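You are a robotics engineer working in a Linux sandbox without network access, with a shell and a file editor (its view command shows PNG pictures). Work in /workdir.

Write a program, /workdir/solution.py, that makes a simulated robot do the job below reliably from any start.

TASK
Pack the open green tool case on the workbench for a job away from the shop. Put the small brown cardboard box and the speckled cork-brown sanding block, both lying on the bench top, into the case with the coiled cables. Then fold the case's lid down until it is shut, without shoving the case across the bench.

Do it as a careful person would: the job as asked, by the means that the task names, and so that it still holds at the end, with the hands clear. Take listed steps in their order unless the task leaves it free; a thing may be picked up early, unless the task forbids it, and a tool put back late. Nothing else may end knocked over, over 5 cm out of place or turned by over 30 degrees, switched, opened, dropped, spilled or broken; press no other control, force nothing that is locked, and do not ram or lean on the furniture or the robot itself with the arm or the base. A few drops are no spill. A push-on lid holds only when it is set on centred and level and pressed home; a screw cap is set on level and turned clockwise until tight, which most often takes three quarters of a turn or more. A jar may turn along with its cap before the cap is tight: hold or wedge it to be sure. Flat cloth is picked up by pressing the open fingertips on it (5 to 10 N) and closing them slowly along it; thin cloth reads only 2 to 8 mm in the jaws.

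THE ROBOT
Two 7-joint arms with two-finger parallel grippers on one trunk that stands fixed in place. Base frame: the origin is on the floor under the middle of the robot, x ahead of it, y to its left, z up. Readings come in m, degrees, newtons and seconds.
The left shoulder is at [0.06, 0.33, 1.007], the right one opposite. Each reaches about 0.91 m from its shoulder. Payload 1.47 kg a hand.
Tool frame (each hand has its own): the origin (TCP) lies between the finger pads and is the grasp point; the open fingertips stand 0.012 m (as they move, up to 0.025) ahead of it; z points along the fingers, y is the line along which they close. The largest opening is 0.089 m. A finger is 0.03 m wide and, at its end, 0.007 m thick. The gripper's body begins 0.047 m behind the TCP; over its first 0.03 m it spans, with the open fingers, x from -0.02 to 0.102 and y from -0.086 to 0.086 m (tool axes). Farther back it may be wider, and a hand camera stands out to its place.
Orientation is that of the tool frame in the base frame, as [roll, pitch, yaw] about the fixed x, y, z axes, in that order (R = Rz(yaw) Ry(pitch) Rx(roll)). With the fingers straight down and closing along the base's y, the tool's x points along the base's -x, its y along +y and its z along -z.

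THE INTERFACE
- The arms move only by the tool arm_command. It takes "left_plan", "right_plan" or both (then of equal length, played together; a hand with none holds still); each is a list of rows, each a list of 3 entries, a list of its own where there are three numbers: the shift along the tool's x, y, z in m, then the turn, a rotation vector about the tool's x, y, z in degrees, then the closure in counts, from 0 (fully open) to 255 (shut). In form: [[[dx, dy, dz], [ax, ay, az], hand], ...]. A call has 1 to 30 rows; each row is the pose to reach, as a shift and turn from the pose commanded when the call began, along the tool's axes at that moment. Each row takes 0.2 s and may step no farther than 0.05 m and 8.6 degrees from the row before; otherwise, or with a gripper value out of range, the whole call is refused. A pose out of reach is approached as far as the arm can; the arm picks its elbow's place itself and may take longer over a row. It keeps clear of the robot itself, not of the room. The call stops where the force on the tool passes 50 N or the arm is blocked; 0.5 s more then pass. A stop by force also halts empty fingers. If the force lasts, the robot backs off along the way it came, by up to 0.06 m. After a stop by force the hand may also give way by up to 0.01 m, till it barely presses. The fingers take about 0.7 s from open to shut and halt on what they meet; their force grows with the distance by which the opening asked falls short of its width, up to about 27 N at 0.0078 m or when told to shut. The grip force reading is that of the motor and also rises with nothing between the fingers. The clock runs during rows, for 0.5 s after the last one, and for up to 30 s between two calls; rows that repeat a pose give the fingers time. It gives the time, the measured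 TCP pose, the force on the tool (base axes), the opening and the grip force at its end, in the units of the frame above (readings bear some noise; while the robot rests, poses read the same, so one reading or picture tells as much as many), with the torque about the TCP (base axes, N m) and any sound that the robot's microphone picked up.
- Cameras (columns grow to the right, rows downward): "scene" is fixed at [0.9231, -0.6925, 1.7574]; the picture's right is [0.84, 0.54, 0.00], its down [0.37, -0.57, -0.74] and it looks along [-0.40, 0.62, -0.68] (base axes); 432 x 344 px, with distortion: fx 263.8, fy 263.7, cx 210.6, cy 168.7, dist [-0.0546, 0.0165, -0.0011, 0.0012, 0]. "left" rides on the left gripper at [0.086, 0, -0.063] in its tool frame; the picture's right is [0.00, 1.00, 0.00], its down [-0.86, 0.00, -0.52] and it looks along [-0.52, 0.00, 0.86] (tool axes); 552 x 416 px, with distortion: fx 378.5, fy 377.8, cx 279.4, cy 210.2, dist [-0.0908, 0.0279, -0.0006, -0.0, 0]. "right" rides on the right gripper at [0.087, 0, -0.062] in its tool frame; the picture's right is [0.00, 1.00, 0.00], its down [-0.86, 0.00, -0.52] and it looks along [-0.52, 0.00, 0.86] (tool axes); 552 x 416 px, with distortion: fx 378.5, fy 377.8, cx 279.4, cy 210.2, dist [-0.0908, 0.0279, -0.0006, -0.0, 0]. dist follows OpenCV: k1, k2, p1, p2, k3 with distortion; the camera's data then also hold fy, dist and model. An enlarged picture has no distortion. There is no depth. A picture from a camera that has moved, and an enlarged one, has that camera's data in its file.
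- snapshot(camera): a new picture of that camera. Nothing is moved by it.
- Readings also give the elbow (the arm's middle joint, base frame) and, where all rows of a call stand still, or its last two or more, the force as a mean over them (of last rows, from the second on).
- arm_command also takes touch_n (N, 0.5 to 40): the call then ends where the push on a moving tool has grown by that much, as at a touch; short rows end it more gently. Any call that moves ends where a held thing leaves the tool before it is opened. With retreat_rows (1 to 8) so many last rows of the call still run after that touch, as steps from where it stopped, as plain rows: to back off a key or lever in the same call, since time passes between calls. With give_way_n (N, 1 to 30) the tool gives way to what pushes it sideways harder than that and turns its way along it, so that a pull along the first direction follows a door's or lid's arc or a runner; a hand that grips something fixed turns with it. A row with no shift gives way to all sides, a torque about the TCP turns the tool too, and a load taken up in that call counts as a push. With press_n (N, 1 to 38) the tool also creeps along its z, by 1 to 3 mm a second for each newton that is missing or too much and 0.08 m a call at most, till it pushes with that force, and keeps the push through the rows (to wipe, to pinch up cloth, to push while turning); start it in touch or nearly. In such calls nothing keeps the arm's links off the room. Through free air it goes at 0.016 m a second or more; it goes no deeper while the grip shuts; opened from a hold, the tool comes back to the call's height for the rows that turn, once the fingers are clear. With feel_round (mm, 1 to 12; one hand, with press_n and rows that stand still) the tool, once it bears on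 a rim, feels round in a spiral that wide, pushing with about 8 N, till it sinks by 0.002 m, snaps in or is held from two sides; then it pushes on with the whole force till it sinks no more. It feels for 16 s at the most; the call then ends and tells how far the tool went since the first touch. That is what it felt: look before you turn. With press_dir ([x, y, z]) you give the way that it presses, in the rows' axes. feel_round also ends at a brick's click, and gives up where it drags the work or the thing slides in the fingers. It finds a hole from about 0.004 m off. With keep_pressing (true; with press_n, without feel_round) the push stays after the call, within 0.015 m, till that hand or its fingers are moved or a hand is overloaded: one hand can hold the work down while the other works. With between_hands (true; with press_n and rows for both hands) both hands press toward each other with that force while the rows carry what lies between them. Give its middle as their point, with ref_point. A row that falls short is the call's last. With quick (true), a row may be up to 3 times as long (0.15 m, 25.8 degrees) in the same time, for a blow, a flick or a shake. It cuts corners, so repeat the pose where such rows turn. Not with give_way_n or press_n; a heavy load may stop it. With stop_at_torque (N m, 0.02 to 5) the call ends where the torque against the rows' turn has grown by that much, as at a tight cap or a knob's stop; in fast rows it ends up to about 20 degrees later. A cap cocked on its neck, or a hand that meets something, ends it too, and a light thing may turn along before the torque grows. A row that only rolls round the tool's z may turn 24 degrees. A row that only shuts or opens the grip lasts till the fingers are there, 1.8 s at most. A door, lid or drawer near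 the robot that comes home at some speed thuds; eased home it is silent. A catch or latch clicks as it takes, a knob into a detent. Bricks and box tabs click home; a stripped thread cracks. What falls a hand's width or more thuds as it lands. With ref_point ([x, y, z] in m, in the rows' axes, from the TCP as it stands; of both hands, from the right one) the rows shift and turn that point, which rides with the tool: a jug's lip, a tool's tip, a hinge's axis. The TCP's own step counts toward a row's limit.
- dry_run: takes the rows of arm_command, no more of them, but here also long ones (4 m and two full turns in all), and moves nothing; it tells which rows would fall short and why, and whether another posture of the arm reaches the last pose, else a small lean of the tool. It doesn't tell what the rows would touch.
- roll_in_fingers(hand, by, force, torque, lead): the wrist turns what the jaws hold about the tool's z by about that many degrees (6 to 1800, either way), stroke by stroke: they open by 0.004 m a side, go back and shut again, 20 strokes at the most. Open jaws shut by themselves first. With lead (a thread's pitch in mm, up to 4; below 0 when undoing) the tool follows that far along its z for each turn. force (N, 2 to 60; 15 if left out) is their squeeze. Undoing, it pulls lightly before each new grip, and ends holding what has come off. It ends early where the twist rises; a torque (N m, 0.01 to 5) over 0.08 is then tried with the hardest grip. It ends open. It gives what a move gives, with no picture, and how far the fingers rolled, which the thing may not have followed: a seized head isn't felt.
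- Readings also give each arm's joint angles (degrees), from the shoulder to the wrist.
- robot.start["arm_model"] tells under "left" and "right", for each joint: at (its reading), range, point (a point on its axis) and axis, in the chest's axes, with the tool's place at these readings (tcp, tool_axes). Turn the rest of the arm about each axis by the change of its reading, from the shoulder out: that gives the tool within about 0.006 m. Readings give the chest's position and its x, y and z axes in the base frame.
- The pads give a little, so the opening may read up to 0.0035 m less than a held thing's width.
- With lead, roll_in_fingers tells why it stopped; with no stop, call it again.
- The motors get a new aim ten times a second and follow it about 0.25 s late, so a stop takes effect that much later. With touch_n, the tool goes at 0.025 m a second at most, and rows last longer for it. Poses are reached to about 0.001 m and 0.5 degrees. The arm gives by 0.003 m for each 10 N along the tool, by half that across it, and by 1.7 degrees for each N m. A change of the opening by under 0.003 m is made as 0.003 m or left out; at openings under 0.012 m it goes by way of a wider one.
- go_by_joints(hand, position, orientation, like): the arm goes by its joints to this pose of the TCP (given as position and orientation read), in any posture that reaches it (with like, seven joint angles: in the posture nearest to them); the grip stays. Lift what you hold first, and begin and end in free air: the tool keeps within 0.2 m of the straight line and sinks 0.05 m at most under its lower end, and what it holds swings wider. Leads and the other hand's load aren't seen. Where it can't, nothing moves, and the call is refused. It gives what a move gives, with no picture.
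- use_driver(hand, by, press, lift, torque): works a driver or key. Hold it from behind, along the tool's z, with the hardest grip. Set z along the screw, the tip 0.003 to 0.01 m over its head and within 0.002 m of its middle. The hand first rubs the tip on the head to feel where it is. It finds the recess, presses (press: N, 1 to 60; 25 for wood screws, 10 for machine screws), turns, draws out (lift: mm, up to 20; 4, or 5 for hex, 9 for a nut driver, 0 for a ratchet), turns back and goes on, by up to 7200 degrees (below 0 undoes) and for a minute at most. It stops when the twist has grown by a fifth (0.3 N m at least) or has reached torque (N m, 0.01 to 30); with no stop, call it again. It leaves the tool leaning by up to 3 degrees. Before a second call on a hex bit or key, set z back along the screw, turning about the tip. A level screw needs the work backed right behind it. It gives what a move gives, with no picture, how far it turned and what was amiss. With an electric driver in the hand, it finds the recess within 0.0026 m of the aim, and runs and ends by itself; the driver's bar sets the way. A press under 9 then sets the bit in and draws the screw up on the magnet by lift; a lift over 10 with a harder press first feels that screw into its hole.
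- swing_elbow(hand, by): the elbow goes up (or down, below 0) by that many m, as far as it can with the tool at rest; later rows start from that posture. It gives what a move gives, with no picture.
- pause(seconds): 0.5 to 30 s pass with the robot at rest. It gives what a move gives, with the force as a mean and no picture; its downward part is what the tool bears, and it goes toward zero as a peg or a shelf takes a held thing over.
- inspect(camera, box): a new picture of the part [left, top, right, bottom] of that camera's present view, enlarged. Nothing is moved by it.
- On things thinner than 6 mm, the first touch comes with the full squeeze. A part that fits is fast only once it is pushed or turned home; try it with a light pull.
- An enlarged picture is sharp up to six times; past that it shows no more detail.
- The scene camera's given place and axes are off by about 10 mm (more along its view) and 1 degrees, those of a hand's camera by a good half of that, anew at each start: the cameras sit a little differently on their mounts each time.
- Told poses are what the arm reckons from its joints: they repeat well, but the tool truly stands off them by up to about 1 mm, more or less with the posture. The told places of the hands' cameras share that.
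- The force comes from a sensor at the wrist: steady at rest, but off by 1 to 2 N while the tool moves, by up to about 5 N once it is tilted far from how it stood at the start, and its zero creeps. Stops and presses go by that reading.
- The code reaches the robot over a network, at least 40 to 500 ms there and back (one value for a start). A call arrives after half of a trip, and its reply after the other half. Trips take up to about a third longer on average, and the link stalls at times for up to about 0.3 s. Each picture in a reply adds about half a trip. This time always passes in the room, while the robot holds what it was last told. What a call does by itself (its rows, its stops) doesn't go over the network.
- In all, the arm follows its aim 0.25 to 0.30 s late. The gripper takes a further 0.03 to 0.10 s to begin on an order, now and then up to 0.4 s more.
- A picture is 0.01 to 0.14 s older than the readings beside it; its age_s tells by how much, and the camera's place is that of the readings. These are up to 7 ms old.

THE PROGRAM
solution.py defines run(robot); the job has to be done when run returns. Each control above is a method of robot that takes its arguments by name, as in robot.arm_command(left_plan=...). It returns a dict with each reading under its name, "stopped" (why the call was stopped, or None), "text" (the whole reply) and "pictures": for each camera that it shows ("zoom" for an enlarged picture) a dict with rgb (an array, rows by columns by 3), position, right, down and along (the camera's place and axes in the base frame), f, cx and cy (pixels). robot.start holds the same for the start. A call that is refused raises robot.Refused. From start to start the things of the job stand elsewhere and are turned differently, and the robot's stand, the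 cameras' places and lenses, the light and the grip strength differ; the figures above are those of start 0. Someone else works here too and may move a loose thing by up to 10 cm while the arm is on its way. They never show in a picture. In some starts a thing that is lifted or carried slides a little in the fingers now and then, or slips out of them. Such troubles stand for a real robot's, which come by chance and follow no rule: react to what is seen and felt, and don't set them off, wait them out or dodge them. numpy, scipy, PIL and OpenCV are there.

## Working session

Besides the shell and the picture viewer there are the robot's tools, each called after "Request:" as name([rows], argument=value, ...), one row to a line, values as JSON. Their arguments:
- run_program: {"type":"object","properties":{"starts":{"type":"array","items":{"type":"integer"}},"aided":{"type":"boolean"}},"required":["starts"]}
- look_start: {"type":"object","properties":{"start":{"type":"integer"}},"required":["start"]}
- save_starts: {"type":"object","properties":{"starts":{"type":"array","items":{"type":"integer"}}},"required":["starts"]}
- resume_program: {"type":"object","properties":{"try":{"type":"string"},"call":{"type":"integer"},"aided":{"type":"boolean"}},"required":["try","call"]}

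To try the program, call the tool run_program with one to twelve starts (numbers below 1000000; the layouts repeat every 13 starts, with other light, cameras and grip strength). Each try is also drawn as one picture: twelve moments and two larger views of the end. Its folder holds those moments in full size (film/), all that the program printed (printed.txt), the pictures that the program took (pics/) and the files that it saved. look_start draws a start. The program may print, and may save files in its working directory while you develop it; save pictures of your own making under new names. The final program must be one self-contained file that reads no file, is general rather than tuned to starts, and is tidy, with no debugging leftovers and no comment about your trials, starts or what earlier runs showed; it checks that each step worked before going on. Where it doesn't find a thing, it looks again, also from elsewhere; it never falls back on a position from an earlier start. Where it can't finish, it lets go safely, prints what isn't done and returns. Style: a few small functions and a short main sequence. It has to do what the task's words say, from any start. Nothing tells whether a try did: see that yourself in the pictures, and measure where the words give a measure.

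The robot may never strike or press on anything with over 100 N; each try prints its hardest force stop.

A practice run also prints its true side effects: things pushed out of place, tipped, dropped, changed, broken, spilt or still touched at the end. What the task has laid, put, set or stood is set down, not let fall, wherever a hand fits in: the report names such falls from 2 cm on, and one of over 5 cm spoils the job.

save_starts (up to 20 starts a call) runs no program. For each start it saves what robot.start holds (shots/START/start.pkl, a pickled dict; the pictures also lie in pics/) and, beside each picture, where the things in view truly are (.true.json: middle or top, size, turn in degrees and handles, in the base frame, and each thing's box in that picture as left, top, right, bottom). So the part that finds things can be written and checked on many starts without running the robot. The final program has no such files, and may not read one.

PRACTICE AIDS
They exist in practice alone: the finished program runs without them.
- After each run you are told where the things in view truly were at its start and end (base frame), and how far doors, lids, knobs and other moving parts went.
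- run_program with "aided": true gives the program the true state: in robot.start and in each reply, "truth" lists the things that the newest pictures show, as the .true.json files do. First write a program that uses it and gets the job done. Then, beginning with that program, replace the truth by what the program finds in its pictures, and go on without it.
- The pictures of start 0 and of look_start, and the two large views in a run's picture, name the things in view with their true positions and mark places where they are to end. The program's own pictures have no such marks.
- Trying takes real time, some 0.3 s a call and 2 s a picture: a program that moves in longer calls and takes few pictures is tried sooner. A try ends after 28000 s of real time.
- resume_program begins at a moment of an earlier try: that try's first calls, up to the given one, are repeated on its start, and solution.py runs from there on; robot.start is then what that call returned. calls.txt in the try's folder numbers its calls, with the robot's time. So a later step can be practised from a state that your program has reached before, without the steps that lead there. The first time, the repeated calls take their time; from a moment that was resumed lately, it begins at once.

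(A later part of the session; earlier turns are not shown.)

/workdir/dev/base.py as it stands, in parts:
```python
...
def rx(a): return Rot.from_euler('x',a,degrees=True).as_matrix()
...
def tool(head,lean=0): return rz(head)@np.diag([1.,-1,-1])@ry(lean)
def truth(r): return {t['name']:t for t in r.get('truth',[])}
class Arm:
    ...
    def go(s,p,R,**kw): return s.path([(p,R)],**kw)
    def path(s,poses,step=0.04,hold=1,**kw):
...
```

Request:
run_program(starts=[0], aided=true)

```text
start 0: the program crashed; ended at 19 s after 10 calls; force stops 0; side effects: none; picture: runs/003_start0/film.png
truly, at the start (base frame, m): cardboard box middle [0.691, -0.45, 0.882], turned -171.0 degrees; small tool case top [0.64, 0.085, 0.868], turned 0.0 degrees; sanding block middle [0.581, -0.283, 0.875], turned -175.0 degrees; small tool case lid middle [0.64, 0.316, 1.071], turned to 105.0 degrees (shut 0.0, open 105.0)
truly, at the end (base frame, m): cardboard box middle [0.691, -0.45, 0.882], turned -171.0 degrees; small tool case top [0.64, 0.085, 0.868], turned 0.0 degrees; sanding block middle [0.581, -0.283, 0.875], turned -175.0 degrees; small tool case lid middle [0.64, 0.316, 1.071], turned to 105.0 degrees (shut 0.0, open 105.0); tied cable middle [0.585, 0.149, 0.875], turned 25.0 degrees; tied cable middle [0.693, 0.15, 0.875], turned 33.0 degrees; small tool case middle [0.64, 0.068, 0.887], turned 0.0 degrees; tied cable middle [0.584, 0.028, 0.875], turned 13.0 degrees; sleeved wire on its holder middle [0.802, 0.17, 0.87], turned -90.0 degrees; kit board middle [0.83, 0.41, 0.865], turned -90.0 degrees; tied cable middle [0.696, 0.028, 0.875], turned 156.0 degrees
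truly, parts that move: small tool case lid turns from 0 (shut) to 105 (open) degrees: 105 at the start, 105 to 105 on the way, 105 at the end
4.6 left -> [0.33 0.25 1.28] got [0.3303 0.2496 1.2798] ang 0.3 None [5.0, -22.2, 7.0, 84.1, 2.8, 117.9, -56.3] F [-0.1, 0.0, -0.1] w 0.0889 0.0 {}
7.5 left -> [0.33 0.25 1.28] got [0.3296 0.2503 1.2803] ang 0.3 None [-9.7, -23.5, 15.1, 84.1, 7.1, 118.4, 7.5] F [0.0, 0.0, 0.0] w 0.0889 0.2 {}
9.5 left -> [0.4 0.3 1.2] got [0.4003 0.2995 1.2   ] ang 0.3 None [-9.0, -58.3, 9.3, 141.1, 10.6, 52.3, -3.9] F [0.9, 0.4, -0.1] w 0.0889 0.0 {}
11.9 left -> [0.42  0.336 1.159] got [0.4196 0.3371 1.1585] ang 0.4 None [14.4, -55.8, -5.1, 180.0, 18.8, -36.7, -4.8] F [2.0, 0.1, -0.6] w 0.0889 0.0 {}
17.1 left -> [0.525 0.336 1.159] got [0.5256 0.337  1.159 ] ang 0.4 None [25.1, -23.0, -21.2, 162.0, 7.1, -51.6, 2.6] F [2.1, -0.2, -0.2] w 0.0889 0.1 {}
18.6 left -> [0.525 0.315 1.166] got [0.525  0.3143 1.1657] ang 0.3 None [23.5, -23.3, -13.1, 161.0, 15.2, -50.1, -5.1] F [1.9, 0.5, -0.4] w 0.0889 0.0 {}
Traceback (most recent call last):
  File "solution.py", line 50, in run
    T=truth(r); print(th,T['small tool case lid']['now'],T['small tool case']['top'])
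                                                         ~~~~~~~~~~~~~~~~~~~~^^^^^^^
KeyError: 'top'
```

```bash
cd /workdir; sed -i "s/,T\['small tool case'\]\['top'\])/,T['small tool case'])/" solution.py; echo '    print(r["truth"])' >> solution.py
```

```text
(no output)
```

Request:
run_program(starts=[0], aided=true)

```text
start 0: the program ran to its end; ended at 48 s after 38 calls; force stops 0; side effects: sander case was pushed out of place; picture: runs/004_start0/film.png
truly, at the start (base frame, m): cardboard box middle [0.691, -0.45, 0.882], turned -171.0 degrees; small tool case top [0.64, 0.085, 0.868], turned 0.0 degrees; sanding block middle [0.581, -0.283, 0.875], turned -175.0 degrees; small tool case lid middle [0.64, 0.316, 1.071], turned to 105.0 degrees (shut 0.0, open 105.0)
truly, at the end (base frame, m): cardboard box middle [0.691, -0.45, 0.882], turned -171.0 degrees; sanding block middle [0.581, -0.283, 0.875], turned -175.0 degrees; small tool case lid middle [0.59, 0.06, 0.942], turned to -0.0 degrees (shut 0.0, open 105.0); small tool case left latch middle [0.474, -0.095, 0.905], slid to 0.023 (shut 0.0, open 0.023); tied cable middle [0.528, 0.022, 0.875], turned 5.0 degrees; small tool case middle [0.589, 0.053, 0.887], turned -9.0 degrees; small tool case right latch middle [0.655, -0.122, 0.905], slid to 0.023 (shut 0.0, open 0.023); rechargeable battery middle [0.789, -0.177, 0.884], turned -90.0 degrees; rechargeable battery middle [0.79, -0.205, 0.884], turned -90.0 degrees; sleeved wire on its holder middle [0.802, 0.17, 0.87], turned -90.0 degrees
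truly, parts that move: small tool case lid turns from 0 (shut) to 105 (open) degrees: 105 at the start, -0 to 105 on the way, -0 at the end; small tool case left latch slides from 0 (shut) to 23 (open) mm: 23 at the start, 23 to 23 on the way, 23 at the end; small tool case right latch slides from 0 (shut) to 23 (open) mm: 23 at the start, 23 to 23 on the way, 23 at the end
 [-0.0001, -0.0, 1.0068]
chest axes: [[1.0, 0.0, 0.0], [0.0, 1.0, 0.0], [0.0, 0.0, 1.0]]
heard: thud
15 -0.0 {'name': 'small tool case', 'centre': [0.589, 0.053, 0.887], 'size': [0.285, 0.354, 0.053], 'yaw': -9.0, 'tilt': 0, 'foot_top_z': [0.86, 0.913], 'handles': [[0.564, -0.114, 0.897]]}
[{'name': 'cardboard box', 'centre': [0.691, -0.45, 0.882], 'size': [0.07, 0.06, 0.045], 'yaw': -171.0, 'tilt': 0, 'foot_top_z': [0.86, 0.905]}, {'name': 'small tool case', 'top': [0.592, 0.069, 0.868], 'size': [0.245, 0.28], 'yaw': -9.0}, {'name': 'sanding block', 'centre': [0.581, -0.283, 0.875], 'size': [0.11, 0.062, 0.03], 'yaw': -175.0, 'tilt': 0, 'foot_top_z': [0.86, 0.89]}, {'name': 'small tool case lid', 'centre': [0.59, 0.06, 0.942], 'handles': [[0.567, -0.089, 0.94]], 'moves': 'turns', 'axis': [-0.99, 0.15, 0.0], 'pivot': [0.616, 0.228, 0.914], 'now': -0.0, 'shut_open': [0.0, 105.0]}, {'name': 'small tool case left latch', 'centre': [0.474, -0.095, 0.905], 'handles': [[0.472, -0.105, 0.905]], 'moves': 'slides', 'axis': [-0.99, 0.15, 0.0], 'now': 0.023, 'shut_open': [0.0, 0.023]}, {'name': 'tied cable', 'centre': [0.528, 0.022, 0.875], 'size': [0.086, 0.074, 0.015], 'yaw': 5.0, 'tilt': 0, 'foot_top_z': [0.868, 0.883]}, {'name': 'small tool case', 'centre': [0.589, 0.053, 0.887], 'size': [0.285, 0.354, 0.053], 'yaw': -9.0, 'tilt': 0, 'foot_top_z': [0.86, 0.913], 'handles': [[0.564, -0.114, 0.897]]}, {'name':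 'tied cable', 'centre': [0.547, 0.141, 0.875], 'size': [0.086, 0.074, 0.015], 'yaw': 16.0, 'tilt': 0, 'foot_top_z': [0.868, 0.883]}, {'name': 'tied cable', 'centre': [0.638, 0.005, 0.875], 'size': [0.086, 0.074, 0.015], 'yaw': 147.0, 'tilt': 0, 'foot_top_z': [0.868, 0.883]}, {'name': 'small tool case right latch', 'centre': [0.655, -0.122, 0.905], 'handles': [[0.653, -0.132, 0.905]], 'moves': 'slides', 'axis': [0.99, -0.15, 0.0], 'now': 0.023, 'shut_open': [0.0, 0.023]}, {'name': 'tied cable', 'centre': [0.654, 0.126, 0.875], 'size': [0.086, 0.074, 0.015], 'yaw': 24.0, 'tilt': 0, 'foot_top_z': [0.868, 0.883]}, {'name': 'rechargeable battery', 'centre': [0.789, -0.177, 0.884], 'size': [0.014, 0.014, 0.049], 'yaw': -90.0, 'tilt': 0, 'foot_top_z': [0.86, 0.909]}, {'name': 'rechargeable battery', 'centre': [0.79, -0.205, 0.884], 'size': [0.014, 0.014, 0.049], 'yaw': -90.0, 'tilt': 0, 'foot_top_z': [0.86, 0.909]}, {'name': 'sleeved wire on its holder', 'centre': [0.802, 0.17, 0.87], 'size': [0.08, 0.03, 0.02], 'yaw': -90.0, 'tilt': 0, 'foot_top_z': [0.86, 0.88]}]
```

```bash
cd /workdir; grep -v "^\[{" runs/004_start0/printed.txt | sed -E "s/\{'name.*'centre': (\[[^]]*\]).*'yaw': ([-0-9.]*).*/\1 \2/; s/None \[[^]]*\]//" | cut -c1-170 | grep -v "^right\|^left\|^chest"
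```

```text
4.6 left -> [0.33 0.25 1.28] got [0.3303 0.2496 1.2798] ang 0.3  F [-0.1, 0.0, -0.1] w 0.0889 0.0 {}
7.5 left -> [0.33 0.25 1.28] got [0.3296 0.2503 1.2803] ang 0.3  F [0.0, 0.0, 0.0] w 0.0889 0.2 {}
9.5 left -> [0.4 0.3 1.2] got [0.4003 0.2995 1.2   ] ang 0.3  F [0.9, 0.4, -0.1] w 0.0889 0.0 {}
11.9 left -> [0.42  0.336 1.159] got [0.4196 0.3371 1.1585] ang 0.4  F [2.0, 0.1, -0.6] w 0.0889 0.0 {}
17.1 left -> [0.525 0.336 1.159] got [0.5256 0.337  1.159 ] ang 0.4  F [2.1, -0.2, -0.2] w 0.0889 0.1 {}
18.6 left -> [0.525 0.315 1.166] got [0.5247 0.3145 1.1659] ang 0.3  F [1.7, 0.0, -0.6] w 0.0889 0.0 {}
100 105.0 [0.64, 0.068, 0.887] 0.0
20.2 left -> [0.525 0.293 1.171] got [0.5249 0.293  1.1703] ang 0.5  F [1.3, 1.6, -0.7] w 0.0889 0.6 {}
21.6 left -> [0.525 0.27  1.174] got [0.5255 0.2697 1.1743] ang 0.1  F [1.2, 1.1, -0.2] w 0.0889 0.1 {}
90 96.6 [0.64, 0.068, 0.887] 0.0
23.2 left -> [0.525 0.247 1.175] got [0.5251 0.2465 1.1743] ang 0.2  F [2.1, 1.0, -0.8] w 0.0889 0.0 {}
24.6 left -> [0.525 0.224 1.174] got [0.5247 0.2249 1.1745] ang 0.3  F [1.6, 0.4, -0.4] w 0.0889 0.1 {}
80 86.7 [0.64, 0.068, 0.887] 0.0
26.2 left -> [0.525 0.202 1.172] got [0.5252 0.2018 1.1719] ang 0.3  F [2.0, 0.5, -0.5] w 0.0889 0.0 {}
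27.6 left -> [0.525 0.18  1.167] got [0.5248 0.1792 1.167 ] ang 0.3  F [1.6, -0.8, -0.8] w 0.0889 0.0 {}
70 65.6 [0.64, 0.068, 0.887] 0.0
29.2 left -> [0.525 0.158 1.16 ] got [0.5253 0.158  1.1597] ang 0.3  F [1.9, -0.5, -0.7] w 0.0889 0.0 {}
30.6 left -> [0.525 0.137 1.152] got [0.5244 0.1365 1.1518] ang 0.2  F [1.8, -0.5, -1.0] w 0.0889 0.1 {}
60 55.7 [0.64, 0.068, 0.887] 0.0
32.2 left -> [0.525 0.116 1.141] got [0.5255 0.1162 1.1406] ang 0.3  F [1.2, -1.4, -1.0] w 0.0889 0.1 {}
33.6 left -> [0.525 0.097 1.129] got [0.525  0.0981 1.1299] ang 0.3  F [2.6, -0.7, -2.2] w 0.0889 0.1 {}
50 45.9 [0.64, 0.068, 0.887] 0.0
35.2 left -> [0.525 0.079 1.116] got [0.5249 0.0782 1.1151] ang 0.4  F [1.6, -0.5, -2.4] w 0.0889 0.1 {}
36.6 left -> [0.525 0.062 1.1  ] got [0.5251 0.0617 1.1009] ang 0.2  F [1.1, -1.1, -2.1] w 0.0889 0.3 {}
40 35.7 [0.64, 0.068, 0.887] 0.0
38.2 left -> [0.525 0.046 1.084] got [0.5249 0.0467 1.083 ] ang 0.3  F [1.8, -0.6, -1.9] w 0.0889 0.0 {}
39.7 left -> [0.525 0.032 1.066] got [0.525  0.0323 1.0659] ang 0.3  F [1.9, -0.4, -3.0] w 0.0889 0.3 {}
30 25.6 [0.64, 0.068, 0.887] 0.0
41.2 left -> [0.525 0.02  1.047] got [0.5247 0.0197 1.0461] ang 0.3  F [1.6, 0.0, -3.2] w 0.0889 0.2 {}
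42.7 left -> [0.525 0.009 1.026] got [0.525  0.0094 1.0263] ang 0.4  F [1.6, -0.3, -3.2] w 0.0889 0.5 {}
20 15.6 [0.64, 0.068, 0.887] 0.0
44.2 left -> [0.525 0.    1.005] got [5.2500e-01 2.0000e-04 1.0059e+00] ang 0.2  F [1.0, 0.6, -3.3] w 0.0889 0.0 {}
47.4 left -> [0.42  0.    1.005] got [ 4.1980e-01 -3.0000e-04  1.0075e+00] ang 0.1  F [2.1, 0.0, -0.6] w 0.0889 0.1 {'heard': 'thud'}
t: 47.4
heard: thud
15 -0.0 [0.589, 0.053, 0.887] -9.0
```

View /workdir/runs/004_start0/film.png

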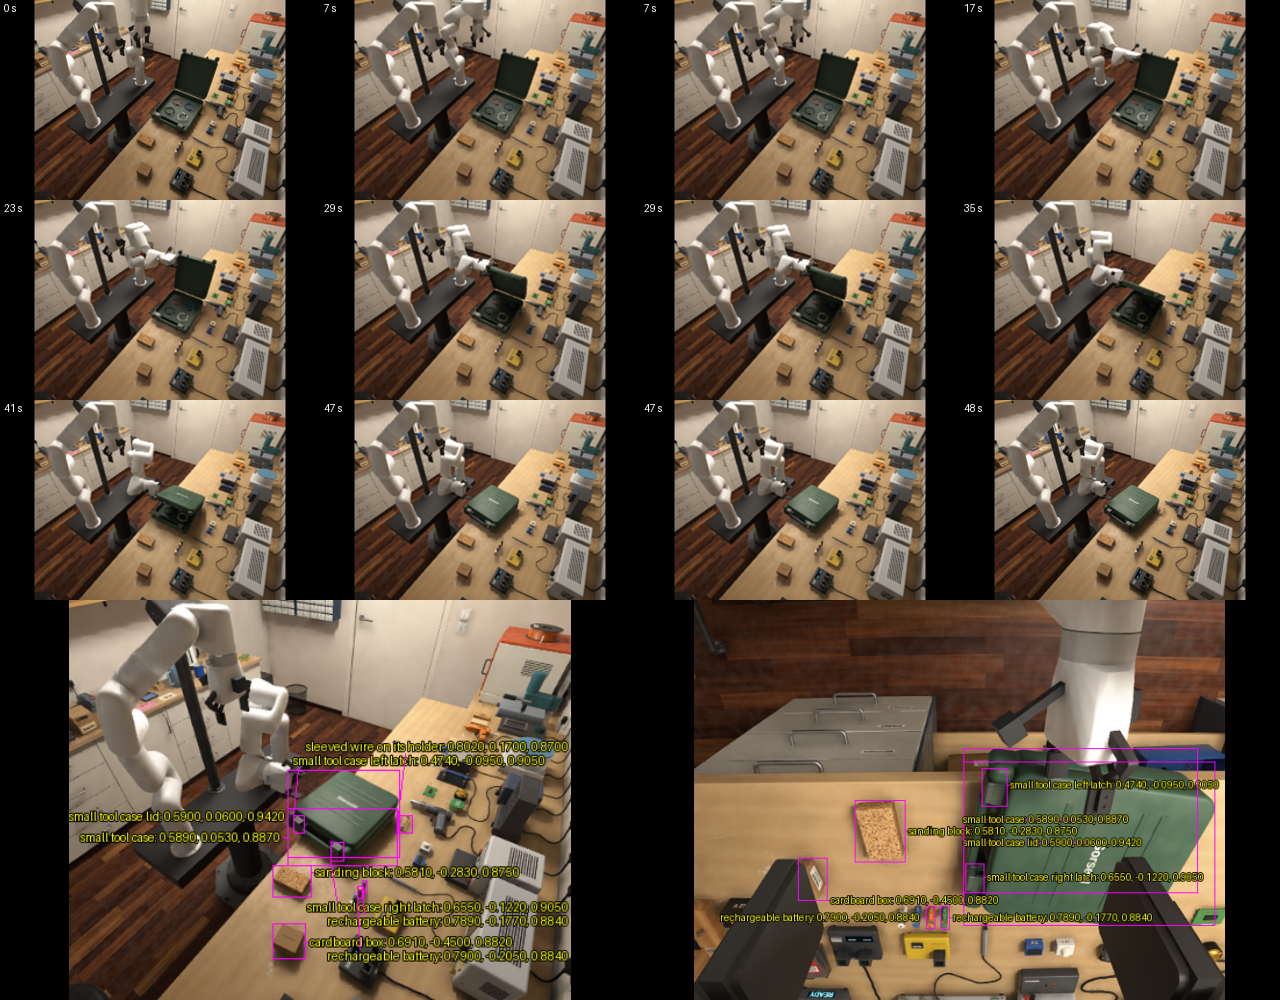

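```bash
cd /workdir; cat dev/base.py > solution.py; cat >> solution.py <<'EOF'
def run(robot):
    L=Arm(robot,'left'); Rr=Arm(robot,'right')
    robot.inspect(camera='scene',box=[245,75,325,125])
    robot.inspect(camera='scene',box=[195,185,275,245])
    L.go([0.33,0.3,1.30],tool(180,-30))
    L.go([0.40,0.3,1.33],tool(180,-70))
    robot.snapshot(camera='left')
    L.go([0.40,0.36,1.30],tool(180,-60))
    robot.snapshot(camera='left')
    L.go([0.45,0.20,1.25],tool(200,-60))
    robot.snapshot(camera='left')
    Rr.go([0.5,-0.15,1.1],tool(180,0))
    Rr.go([0.56,-0.1,1.0],tool(180,0))
    robot.snapshot(camera='right')
EOF
```

```text
(no output)
```

Request:
run_program(starts=[0], aided=true)

```text
start 0: the program ran to its end; ended at 12 s after 12 calls; force stops 0; side effects: none; picture: runs/005_start0/film.png
truly, at the start (base frame, m): cardboard box middle [0.691, -0.45, 0.882], turned -171.0 degrees; small tool case top [0.64, 0.085, 0.868], turned 0.0 degrees; sanding block middle [0.581, -0.283, 0.875], turned -175.0 degrees; small tool case lid middle [0.64, 0.316, 1.071], turned to 105.0 degrees (shut 0.0, open 105.0)
truly, at the end (base frame, m): cardboard box middle [0.691, -0.45, 0.882], turned -171.0 degrees; small tool case top [0.64, 0.085, 0.868], turned 0.0 degrees; sanding block middle [0.581, -0.283, 0.875], turned -175.0 degrees; small tool case lid middle [0.64, 0.316, 1.071], turned to 105.0 degrees (shut 0.0, open 105.0); small tool case left latch middle [0.548, -0.095, 0.905], slid to 0.023 (shut 0.0, open 0.023); tied cable middle [0.584, 0.028, 0.875], turned 13.0 degrees; small tool case right latch middle [0.731, -0.095, 0.905], slid to 0.023 (shut 0.0, open 0.023); small tool case middle [0.64, 0.068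, 0.887], turned 0.0 degrees; tied cable middle [0.696, 0.028, 0.875], turned 156.0 degrees; rechargeable battery middle [0.789, -0.177, 0.884], turned -90.0 degrees; rechargeable battery middle [0.79, -0.205, 0.884], turned -90.0 degrees; tied cable middle [0.585, 0.149, 0.875], turned 25.0 degrees; rechargeable battery middle [0.788, -0.233, 0.884], turned -90.0 degrees; rechargeable battery middle [0.789, -0.263, 0.884], turned -90.0 degrees; tied cable middle [0.693, 0.15, 0.875], turned 33.0 degrees; oscilloscope probe middle [0.878, -0.091, 0.866], turned -90.0 degrees
truly, parts that move: small tool case lid turns from 0 (shut) to 105 (open) degrees: 105 at the start, 105 to 105 on the way, 105 at the end; small tool case left latch slides from 0 (shut) to 23 (open) mm: 23 at the start, 23 to 23 on the way, 23 at the end; small tool case right latch slides from 0 (shut) to 23 (open) mm: 23 at the start, 23 to 23 on the way, 23 at the end; battery tester test key slides from 0 (shut) to 3 (open) mm: -0 at the start, -0 to -0 on the way, -0 at the end
2.3 left -> [0.33 0.3  1.3 ] got [0.3296 0.3003 1.2998] ang 0.2 None [31.6, -48.3, -6.1, 108.3, -17.4, 91.8, -158.4] F [0.7, 0.1, 0.0] w 0.0889 0.0 {}
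4.3 left -> [0.4  0.3  1.33] got [0.4001 0.2994 1.3299] ang 0.3 None [27.1, -62.3, -8.2, 136.6, -38.4, 41.0, -148.1] F [1.6, 0.5, -0.1] w 0.0889 0.2 {}
5.7 left -> [0.4  0.36 1.3 ] got [0.3998 0.36   1.3001] ang 0.3 None [29.1, -63.5, -15.4, 133.6, -34.0, 51.4, -158.3] F [1.4, 0.3, 0.0] w 0.0889 0.0 {}
7.7 left -> [0.45 0.2  1.25] got [0.4511 0.2002 1.2484] ang 0.4 None [12.2, -40.2, 17.4, 128.5, -40.2, 53.1, -116.4] F [1.3, 0.8, 0.0] w 0.0889 0.0 {}
10.2 right -> [ 0.5  -0.15  1.1 ] got [ 0.4999 -0.15    1.0994] ang 0.1 None [36.8, -0.2, -14.5, 95.4, 0.0, 84.9, -157.7] F [0.1, -0.2, 0.2] w 0.0889 0.1 {}
11.9 right -> [ 0.56 -0.1   1.  ] got [ 0.5605 -0.0995  1.0004] ang 0.1 None [35.8, 15.1, -12.8, 92.9, 3.5, 72.5, -157.6] F [-0.1, -0.1, -0.1] w 0.0889 0.1 {}
```

```bash
cd /workdir; cat > dev/mont.py <<'EOF'
import sys,glob
from PIL import Image, ImageDraw
def mont(fs,out,cols=3,scale=1.0):
    ims=[Image.open(f).convert('RGB') for f in fs]
    w=max(i.size[0] for i in ims);h=max(i.size[1] for i in ims)
    M=Image.new('RGB',(w*cols,h*((len(ims)+cols-1)//cols)))
    for i,im in enumerate(ims):
        ImageDraw.Draw(im).text((3,3),fs[i].replace('runs/','').replace('/pics',''),fill=(255,255,0))
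        M.paste(im,((i%cols)*w,(i//cols)*h))
    if scale!=1: M=M.resize((int(M.size[0]*scale),int(M.size[1]*scale)),Image.LANCZOS)
    M.save(out)
if __name__=='__main__':
    mont(sys.argv[4:],sys.argv[1],int(sys.argv[2]),float(sys.argv[3]))
EOF
python3 dev/mont.py pics/a.png 3 1.0 $(ls runs/005_start0/pics/*.png | grep -v /000_)
```

```text
(no output)
```

View /workdir/pics/a.png

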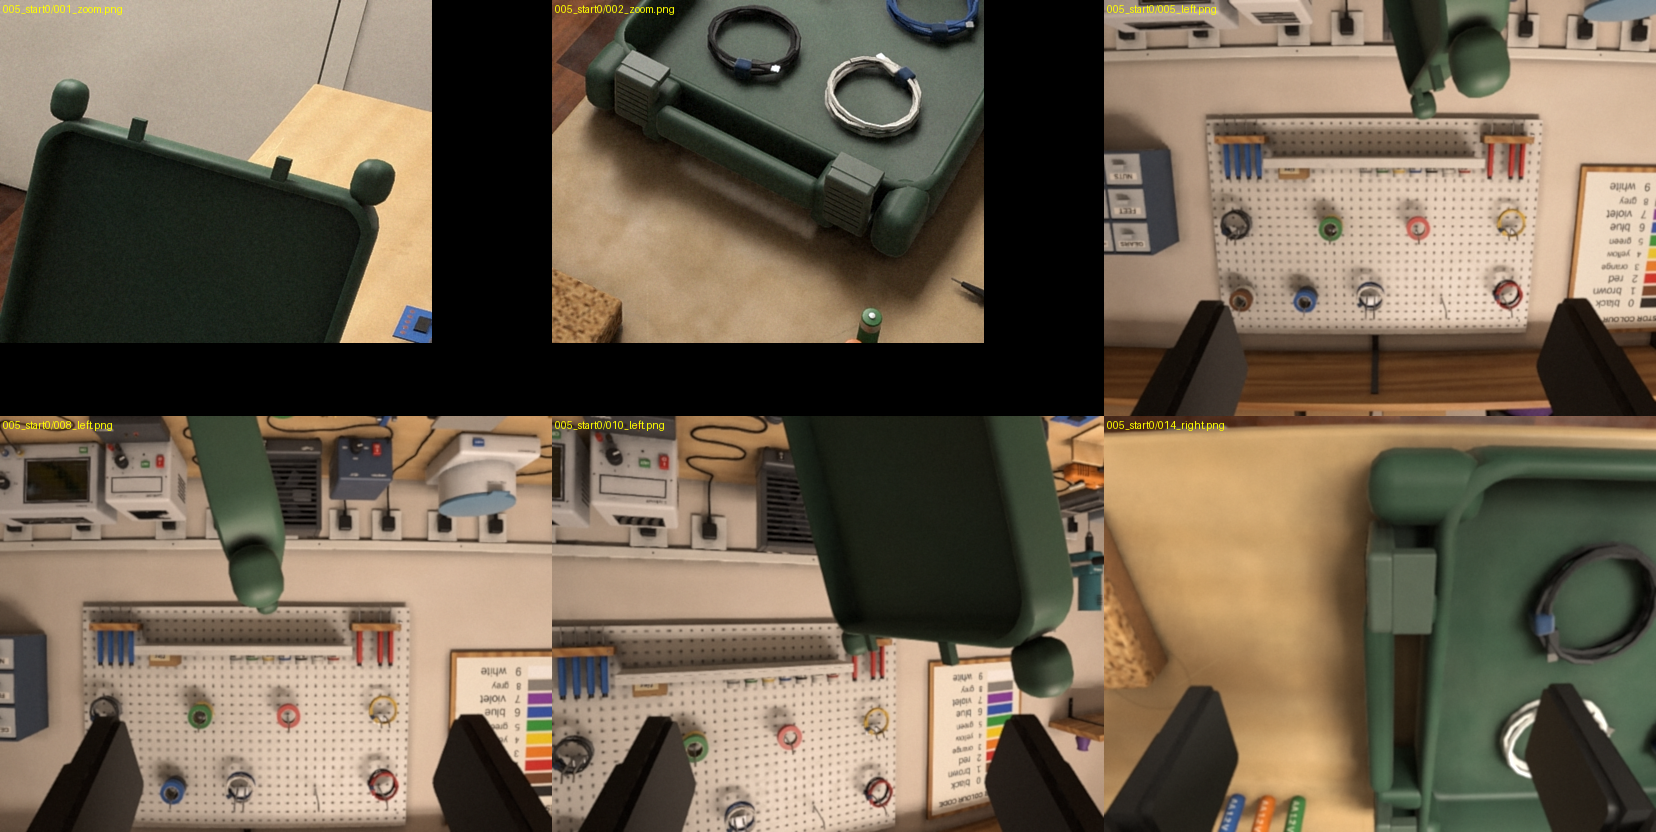

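```bash
cd /workdir; cat > dev/cam.py <<'EOF'
import json, numpy as np, cv2
from PIL import Image
def load(f):
    f=f.replace('.png','')
    d=json.load(open(f+'.json')); d={k:(np.array(v,float) if isinstance(v,list) else v) for k,v in d.items()}
    d['rgb']=np.array(Image.open(f+'.png').convert('RGB')); return d
def KD(c): return np.array([[c['f'],0,c['cx']],[0,c.get('fy',c['f']),c['cy']],[0,0,1]]), np.array(c.get('dist',np.zeros(5)),float)
def ray(c,uv):
    K,D=KD(c); n=cv2.undistortPoints(np.array(uv,float).reshape(-1,1,2),K,D).reshape(-1,2)
    r=n[:,:1]*c['right']+n[:,1:]*c['down']+c['along']; return r/np.linalg.norm(r,axis=1,keepdims=True)
def proj(c,P):
    P=np.asarray(P,float); q=(P-c['position'])@np.c_[c['right'],c['down'],c['along']]
    x,y=q[...,0]/q[...,2],q[...,1]/q[...,2]; k1,k2,p1,p2,k3=c.get('dist',np.zeros(5)); r2=x*x+y*y
    s=1+r2*(k1+r2*(k2+r2*k3))
    return np.stack([c['cx']+c['f']*(x*s+2*p1*x*y+p2*(r2+2*x*x)), c['cy']+c.get('fy',c['f'])*(y*s+p1*(r2+2*y*y)+2*p2*x*y)],-1)
def tri(obs):
    A=np.zeros((3,3));b=np.zeros(3)
    for c,uv in obs:
        r=ray(c,uv)[0]; M=np.eye(3)-np.outer(r,r); A+=M; b+=M@c['position']
    return np.linalg.solve(A,b)
def onz(c,uv,z):
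    r=ray(c,uv); return c['position']+r*((z-c['position'][2])/r[:,2:])
def ortho(c,x0,x1,y0,y1,z,res=0.001):
    X,Y=np.meshgrid(np.arange(x0,x1,res),np.arange(y0,y1,res),indexing='ij')
    uv=proj(c,np.stack([X,Y,np.full_like(X,z)],-1)).astype(np.float32)
    return cv2.remap(c['rgb'],uv[...,0],uv[...,1],cv2.INTER_LINEAR)
EOF
cd dev; python3 -c "
from cam import *
np.set_printoptions(precision=4,suppress=True)
p='../runs/005_start0/pics/'
a,b,c,z,r=[load(p+n) for n in ['005_left','008_left','010_left','001_zoom','014_right']]
piv=np.array([.64,.245,.914]); t=np.radians(105);U=np.array([0,-np.cos(t),np.sin(t)]); N=np.array([0,np.sin(t),np.cos(t)])
def L(P): d=P-piv; return np.array([d[0],d@U,d@N])
P=tri([(a,(375,62)),(b,(256,159)),(c,(490,251))]); print(P,L(P),[np.linalg.norm(P-k['position']) for k in (a,b,c)])
print(proj(z,P))
P2=tri([(a,(319,105)),(c,(302,227))]); print(P2,L(P2)); print(proj(z,P2))
P3=tri([(a,(333,88)),(c,(398,247))]); print(P3,L(P3)); print(proj(z,P3))
for uv in [(51,98),(89,98),(70,79),(70,120),(131,118),(147,120),(277,157),(293,160),(351,182),(395,182)]:
    rr=ray(z,uv)[0]; s=((piv+0.02*N-z['position'])@N)/(rr@N); print(uv,L(z['position']+s*rr))
for uv in [(265,480),(370,480),(320,449),(320,522),(290,548),(290,632),(331,548),(331,632),(265,632)]:
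    print(uv,onz(r,(uv[0],uv[1]-416),0.905)-piv,onz(r,(uv[0],uv[1]-416),0.925)-piv)
"
```

```text
[0.5099 0.3485 1.2335] [-0.1301  0.3354  0.0173] [np.float64(0.20876055502019591), np.float64(0.2111666615014807), np.float64(0.23772244684585492)]
[ 76.7335 109.5467]
[0.7652 0.3451 1.2356] [0.1252 0.3366 0.0135]
[383.7508 190.8212]
[0.5763 0.3363 1.2384] [-0.0637  0.3369  0.0042]
[146.4446 129.7257]
(51, 98) [-0.1556  0.3385  0.02  ]
(89, 98) [-0.1229  0.3462  0.02  ]
(70, 79) [-0.1428  0.357   0.02  ]
(70, 120) [-0.1348  0.3252  0.02  ]
(131, 118) [-0.0837  0.3394  0.02  ]
(147, 120) [-0.0701  0.3411  0.02  ]
(277, 157) [0.0394 0.3391 0.02  ]
(293, 160) [0.052 0.34  0.02 ]
(351, 182) [0.0991 0.3352 0.02  ]
(395, 182) [0.1299 0.3435 0.02  ]
(265, 480) [[-0.1403 -0.3505 -0.009 ]] [[-0.1437 -0.3497  0.011 ]]
(370, 480) [[-0.1406 -0.3082 -0.009 ]] [[-0.144  -0.3128  0.011 ]]
(320, 449) [[-0.152 -0.329 -0.009]] [[-0.154  -0.3309  0.011 ]]
(320, 522) [[-0.1232 -0.3275 -0.009 ]] [[-0.1288 -0.3297  0.011 ]]
(290, 548) [[-0.1116 -0.3401 -0.009 ]] [[-0.1187 -0.3406  0.011 ]]
(290, 632) [[-0.0683 -0.3394 -0.009 ]] [[-0.0808 -0.3401  0.011 ]]
(331, 548) [[-0.1117 -0.3221 -0.009 ]] [[-0.1187 -0.3249  0.011 ]]
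(331, 632) [[-0.0683 -0.3191 -0.009 ]] [[-0.0808 -0.3223  0.011 ]]
(265, 632) [[-0.0683 -0.3518 -0.009 ]] [[-0.0808 -0.3509  0.011 ]]
```

```bash
cd /workdir; cat dev/base.py > solution.py; cat >> solution.py <<'EOF'
def rep(robot,tag):
    r=robot.inspect(camera='scene',box=[190,70,340,230])
    for t in r['truth']:
        if t['name']=='small tool case lid': print(tag,'lid',t['now'],t['pivot'],t['axis'])
def run(robot):
    L=Arm(robot,'left')
    T=truth(robot.start); piv=np.array(T['small tool case lid']['pivot'])
    def pose(th,x,u,n):
        t=np.radians(th); U=np.array([0,-np.cos(t),np.sin(t)]); N=np.array([0,np.sin(t),np.cos(t)])
        return piv+[x,0,0]+u*U+n*N, rx(-th)@tool(-90)
    L.path([([0.36,0.45,1.28],tool(-90))])
    L.go([0.42,0.48,1.25],rx(-105)@tool(-90))
    L.grip=80
    L.go(*pose(105,-0.1275,0.339,0.10))
    robot.snapshot(camera='left')
    for n in (0.060,0.056,0.052,0.048,0.044,0.040,0.036):
        L.go(*pose(105,-0.1275,0.339,n),step=0.02)
        L.grip=255
        L.go(L.p,L.R)
        print('n',n,'width',L.r['left_width'])
        if n in (0.052,0.044,0.036): robot.snapshot(camera='left'); rep(robot,n)
        if n==0.036: break
        L.grip=110
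        L.go(L.p,L.R)
    for a,b in ((105,75),(75,45),(45,15),(15,3)):
        L.path([pose(th,-0.1275,0.339,0.036) for th in np.arange(a-3,b-1,-3)])
        rep(robot,b)
    for th in (2,1.5,1,0.5,0,-0.5,-1):
        L.go(*pose(th,-0.1275,0.339,0.036),hold=3)
        rep(robot,th)
    robot.snapshot(camera='left')
    robot.inspect(camera='scene',box=[185,175,245,225])
    L.grip=110
    L.go(L.p,L.R)
    L.go(L.p+[0,0,0.1],L.R)
    rep(robot,'end')
EOF
```

```text
(no output)
```

Request:
run_program(starts=[0], aided=true)

```text
start 0: the program ran to its end; ended at 61 s after 57 calls; force stops 0; side effects: none; picture: runs/006_start0/film.png
truly, at the start (base frame, m): cardboard box middle [0.691, -0.45, 0.882], turned -171.0 degrees; small tool case top [0.64, 0.085, 0.868], turned 0.0 degrees; sanding block middle [0.581, -0.283, 0.875], turned -175.0 degrees; small tool case lid middle [0.64, 0.316, 1.071], turned to 105.0 degrees (shut 0.0, open 105.0)
truly, at the end (base frame, m): cardboard box middle [0.691, -0.45, 0.882], turned -171.0 degrees; sanding block middle [0.581, -0.283, 0.875], turned -175.0 degrees; small tool case lid middle [0.641, 0.074, 0.942], turned to -0.0 degrees (shut 0.0, open 105.0); small tool case left latch middle [0.551, -0.097, 0.905], slid to 0.0228 (shut 0.0, open 0.023); small tool case middle [0.641, 0.067, 0.887], turned 0.0 degrees; small tool case right latch middle [0.734, -0.095, 0.905], slid to 0.023 (shut 0.0, open 0.023); rechargeable battery middle [0.789, -0.177, 0.884], turned -90.0 degrees; rechargeable battery middle [0.79, -0.205, 0.884], turned -90.0 degrees; rechargeable battery middle [0.788, -0.233, 0.884], turned -90.0 degrees; rechargeable battery middle [0.789, -0.263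, 0.884], turned -90.0 degrees; oscilloscope probe middle [0.878, -0.091, 0.866], turned -90.0 degrees; battery tester test key middle [0.883, -0.24, 0.885], slid to -0.0 (shut 0.0, open 0.003); sleeved wire on its holder middle [0.802, 0.17, 0.87], turned -90.0 degrees; battery tester middle [0.9, -0.22, 0.885], turned -90.0 degrees; five volt counter module middle [0.91, 0.02, 0.873], turned -90.0 degrees
truly, parts that move: small tool case lid turns from 0 (shut) to 105 (open) degrees: 105 at the start, -0 to 105 on the way, -0 at the end; small tool case left latch slides from 0 (shut) to 23 (open) mm: 23 at the start, 22.4 to 23 on the way, 22.8 at the end; small tool case right latch slides from 0 (shut) to 23 (open) mm: 23 at the start, 23 to 23 on the way, 23 at the end; battery tester test key slides from 0 (shut) to 3 (open) mm: -0 at the start, -0 to -0 on the way, -0 at the end
.5, 28.8, -2.7, 79.4, 3.1, 70.3, -48.8] F [2.7, 1.3, -2.7] w 0.0299 27.2 {}
2 lid 1.7 [0.639, 0.244, 0.914] [-1.0, 0.0, 0.0]
48.8 left -> [ 0.512 -0.093  0.959] got [ 0.5123 -0.0939  0.9584] ang 0.5 None [44.6, 29.1, -2.6, 79.2, 3.0, 70.4, -48.7] F [0.2, 0.0, -2.5] w 0.0299 27.3 {}
1.5 lid 1.2 [0.639, 0.244, 0.914] [-1.0, 0.0, 0.0]
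50.3 left -> [ 0.512 -0.093  0.956] got [ 0.5118 -0.0937  0.9567] ang 0.5 None [44.7, 29.7, -2.7, 78.5, 2.6, 71.1, -48.6] F [0.1, -2.6, -2.2] w 0.0299 26.8 {}
1 lid 0.9 [0.64, 0.244, 0.914] [-1.0, 0.0, 0.0]
51.9 left -> [ 0.512 -0.094  0.953] got [ 0.5122 -0.0939  0.9562] ang 0.2 None [45.2, 30.4, -2.9, 77.4, 1.7, 72.0, -47.9] F [-2.1, -1.2, 2.3] w 0.0299 27.0 {}
0.5 lid 0.8 [0.64, 0.245, 0.914] [-1.0, 0.0, 0.0]
53.4 left -> [ 0.512 -0.094  0.95 ] got [ 0.5125 -0.094   0.9558] ang 0.2 None [45.3, 30.4, -2.9, 77.5, 1.5, 71.9, -47.8] F [-6.3, 0.5, 11.0] w 0.0299 26.9 {}
0 lid 0.8 [0.64, 0.245, 0.914] [-1.0, 0.0, 0.0]
55.0 left -> [ 0.512 -0.094  0.947] got [ 0.5131 -0.0945  0.9554] ang 0.6 None [45.3, 30.6, -2.9, 77.3, 1.3, 71.9, -47.5] F [-6.9, 2.9, 21.2] w 0.0299 26.7 {}
-0.5 lid 0.7 [0.64, 0.245, 0.914] [-1.0, 0.0, 0.0]
56.6 left -> [ 0.512 -0.095  0.944] got [ 0.5139 -0.0956  0.9548] ang 1.1 None [45.6, 31.0, -3.0, 76.8, 0.7, 71.9, -47.0] F [-11.2, 7.7, 33.8] w 0.0299 27.0 {}
-1 lid 0.6 [0.64, 0.244, 0.914] [-1.0, -0.01, 0.0]
59.1 left -> [ 0.514 -0.096  0.955] got [ 0.5142 -0.0956  0.9558] ang 0.1 None [45.4, 30.8, -2.8, 76.8, 0.6, 72.1, -46.8] F [-0.1, 0.2, -0.2] w 0.0508 0.0 {}
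60.6 left -> [ 0.514 -0.096  1.056] got [ 0.5143 -0.0952  1.0266] ang 1.9 None [44.8, 33.8, -2.2, 60.1, 0.4, 87.8, -46.8] F [0.0, 0.1, 0.0] w 0.0508 0.0 {}
t: 60.6
left_position: [0.5143, -0.0952, 1.0266]
left_orientation: [179.4, 1.7, -89.7]
left_contact_force: [0.0, 0.1, 0.0]
left_moment: [-0.03, 0.01, 0.0]
left_width: 0.0508
left_grip_force: 0.0
left_joint angles: [44.8, 33.8, -2.2, 60.1, 0.4, 87.8, -46.8]
left_elbow: [0.208, 0.1859, 1.221]
right_position: [0.2886, -0.1389, 1.3274]
right_orientation: [180.0, 0.0, 180.0]
right_contact_force: [0.1, 0.0, 0.0]
right_moment: [0.0, 0.02, 0.0]
right_width: 0.0889
right_grip_force: 0.1
right_joint angles: [44.4, -10.7, -3.3, 63.3, -0.7, 127.4, -139.3]
right_elbow: [0.0602, -0.3339, 1.305]
left joints allow a turn about the tool's z of: [140.0, -230.0]
chest position: [0.0, -0.0001, 1.0068]
chest axes: [[1.0, 0.0, 0.0], [0.0, 1.0, 0.0], [0.0, 0.0, 1.0]]
end lid -0.0 [0.64, 0.244, 0.914] [-1.0, -0.01, 0.0]
```

```bash
cd /workdir; grep -v "^right\|^left\|^chest" runs/006_start0/printed.txt | cut -c1-190 | awk 'NR<=4 || /width/ || NR>30' | head -30; grep -n heard runs/006_start0/printed.txt;  python3 dev/mont.py pics/a.png 3 0.9 $(ls runs/006_start0/pics/*left.png | grep -v /000_) $(ls runs/006_start0/pics/*zoom.png | tail -2 | head -1)
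```

```text
3.4 left -> [0.36 0.45 1.28] got [0.3602 0.4503 1.28  ] ang 0.1 None [7.3, -16.0, -20.3, 77.8, -6.1, 117.3, -105.1] F [0.0, -0.3, 0.0] w 0.0889 0.0 {}
7.1 left -> [0.42 0.48 1.25] got [0.42   0.48   1.2505] ang 0.4 None [-23.8, 22.0, -37.9, 93.8, 93.8, 155.1, -108.4] F [0.4, -1.4, -1.5] w 0.0889 0.2 {}
8.6 left -> [0.512 0.429 1.216] got [0.5125 0.4278 1.2154] ang 0.4 None [-16.1, 28.5, -34.5, 90.4, 99.7, 145.6, -109.6] F [0.3, -1.2, -1.2] w 0.0607 0.0 {}
10.0 left -> [0.512 0.391 1.226] got [0.5121 0.3914 1.2259] ang 0.4 None [-11.4, 22.3, -34.0, 96.6, 97.7, 140.4, -110.5] F [0.8, -1.1, -1.3] w 0.0607 0.0 {}
n 0.06 width 0.0
n 0.056 width 0.0
n 0.052 width 0.0299
n 0.048 width 0.0299
n 0.044 width 0.0299
n 0.04 width 0.0299
34.8 left -> [0.512 0.368 1.232] got [0.5123 0.3675 1.2315] ang 0.3 None [-8.9, 19.1, -33.2, 99.3, 96.5, 137.5, -110.8] F [1.1, -0.4, -1.3] w 0.0299 27.3 {}
n 0.036 width 0.0299
0.036 lid 105.0 [0.64, 0.245, 0.914] [-1.0, 0.0, 0.0]
37.9 left -> [0.512 0.192 1.251] got [0.5122 0.1923 1.2505] ang 0.5 None [9.4, -2.8, -22.8, 100.6, 71.5, 100.2, -101.4] F [0.5, -0.4, -0.5] w 0.0299 26.4 {}
75 lid 74.9 [0.64, 0.245, 0.914] [-1.0, 0.0, 0.0]
40.9 left -> [0.512 0.031 1.179] got [0.5128 0.0303 1.1784] ang 0.3 None [22.0, -1.1, -4.6, 96.5, 44.2, 73.9, -81.3] F [-1.1, 1.0, -2.4] w 0.0299 26.8 {}
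45 lid 44.7 [0.64, 0.245, 0.914] [-1.0, 0.0, 0.0]
43.9 left -> [ 0.512 -0.073  1.037] got [ 0.513  -0.0734  1.0372] ang 0.3 None [39.3, 18.0, -2.0, 85.5, 13.2, 67.9, -56.5] F [0.0, 3.3, -2.8] w 0.0299 27.0 {}
15 lid 14.9 [0.64, 0.245, 0.914] [-1.0, 0.0, 0.0]
45.6 left -> [ 0.512 -0.092  0.968] got [ 0.5123 -0.0922  0.969 ] ang 0.1 None [44.2, 27.9, -2.6, 79.6, 3.7, 70.4, -49.3] F [1.8, 1.8, -1.9] w 0.0299 27.3 {}
3 lid 3.0 [0.639, 0.244, 0.914] [-1.0, 0.0, 0.0]
47.2 left -> [ 0.512 -0.093  0.962] got [ 0.5122 -0.0935  0.9615] ang 0.3 None [44.5, 28.8, -2.7, 79.4, 3.1, 70.3, -48.8] F [2.7, 1.3, -2.7] w 0.0299 27.2 {}
2 lid 1.7 [0.639, 0.244, 0.914] [-1.0, 0.0, 0.0]
48.8 left -> [ 0.512 -0.093  0.959] got [ 0.5123 -0.0939  0.9584] ang 0.5 None [44.6, 29.1, -2.6, 79.2, 3.0, 70.4, -48.7] F [0.2, 0.0, -2.5] w 0.0299 27.3 {}
1.5 lid 1.2 [0.639, 0.244, 0.914] [-1.0, 0.0, 0.0]
50.3 left -> [ 0.512 -0.093  0.956] got [ 0.5118 -0.0937  0.9567] ang 0.5 None [44.7, 29.7, -2.7, 78.5, 2.6, 71.1, -48.6] F [0.1, -2.6, -2.2] w 0.0299 26.8 {}
1 lid 0.9 [0.64, 0.244, 0.914] [-1.0, 0.0, 0.0]
51.9 left -> [ 0.512 -0.094  0.953] got [ 0.5122 -0.0939  0.9562] ang 0.2 None [45.2, 30.4, -2.9, 77.4, 1.7, 72.0, -47.9] F [-2.1, -1.2, 2.3] w 0.0299 27.0 {}
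0.5 lid 0.8 [0.64, 0.245, 0.914] [-1.0, 0.0, 0.0]
53.4 left -> [ 0.512 -0.094  0.95 ] got [ 0.5125 -0.094   0.9558] ang 0.2 None [45.3, 30.4, -2.9, 77.5, 1.5, 71.9, -47.8] F [-6.3, 0.5, 11.0] w 0.0299 26.9 {}
```

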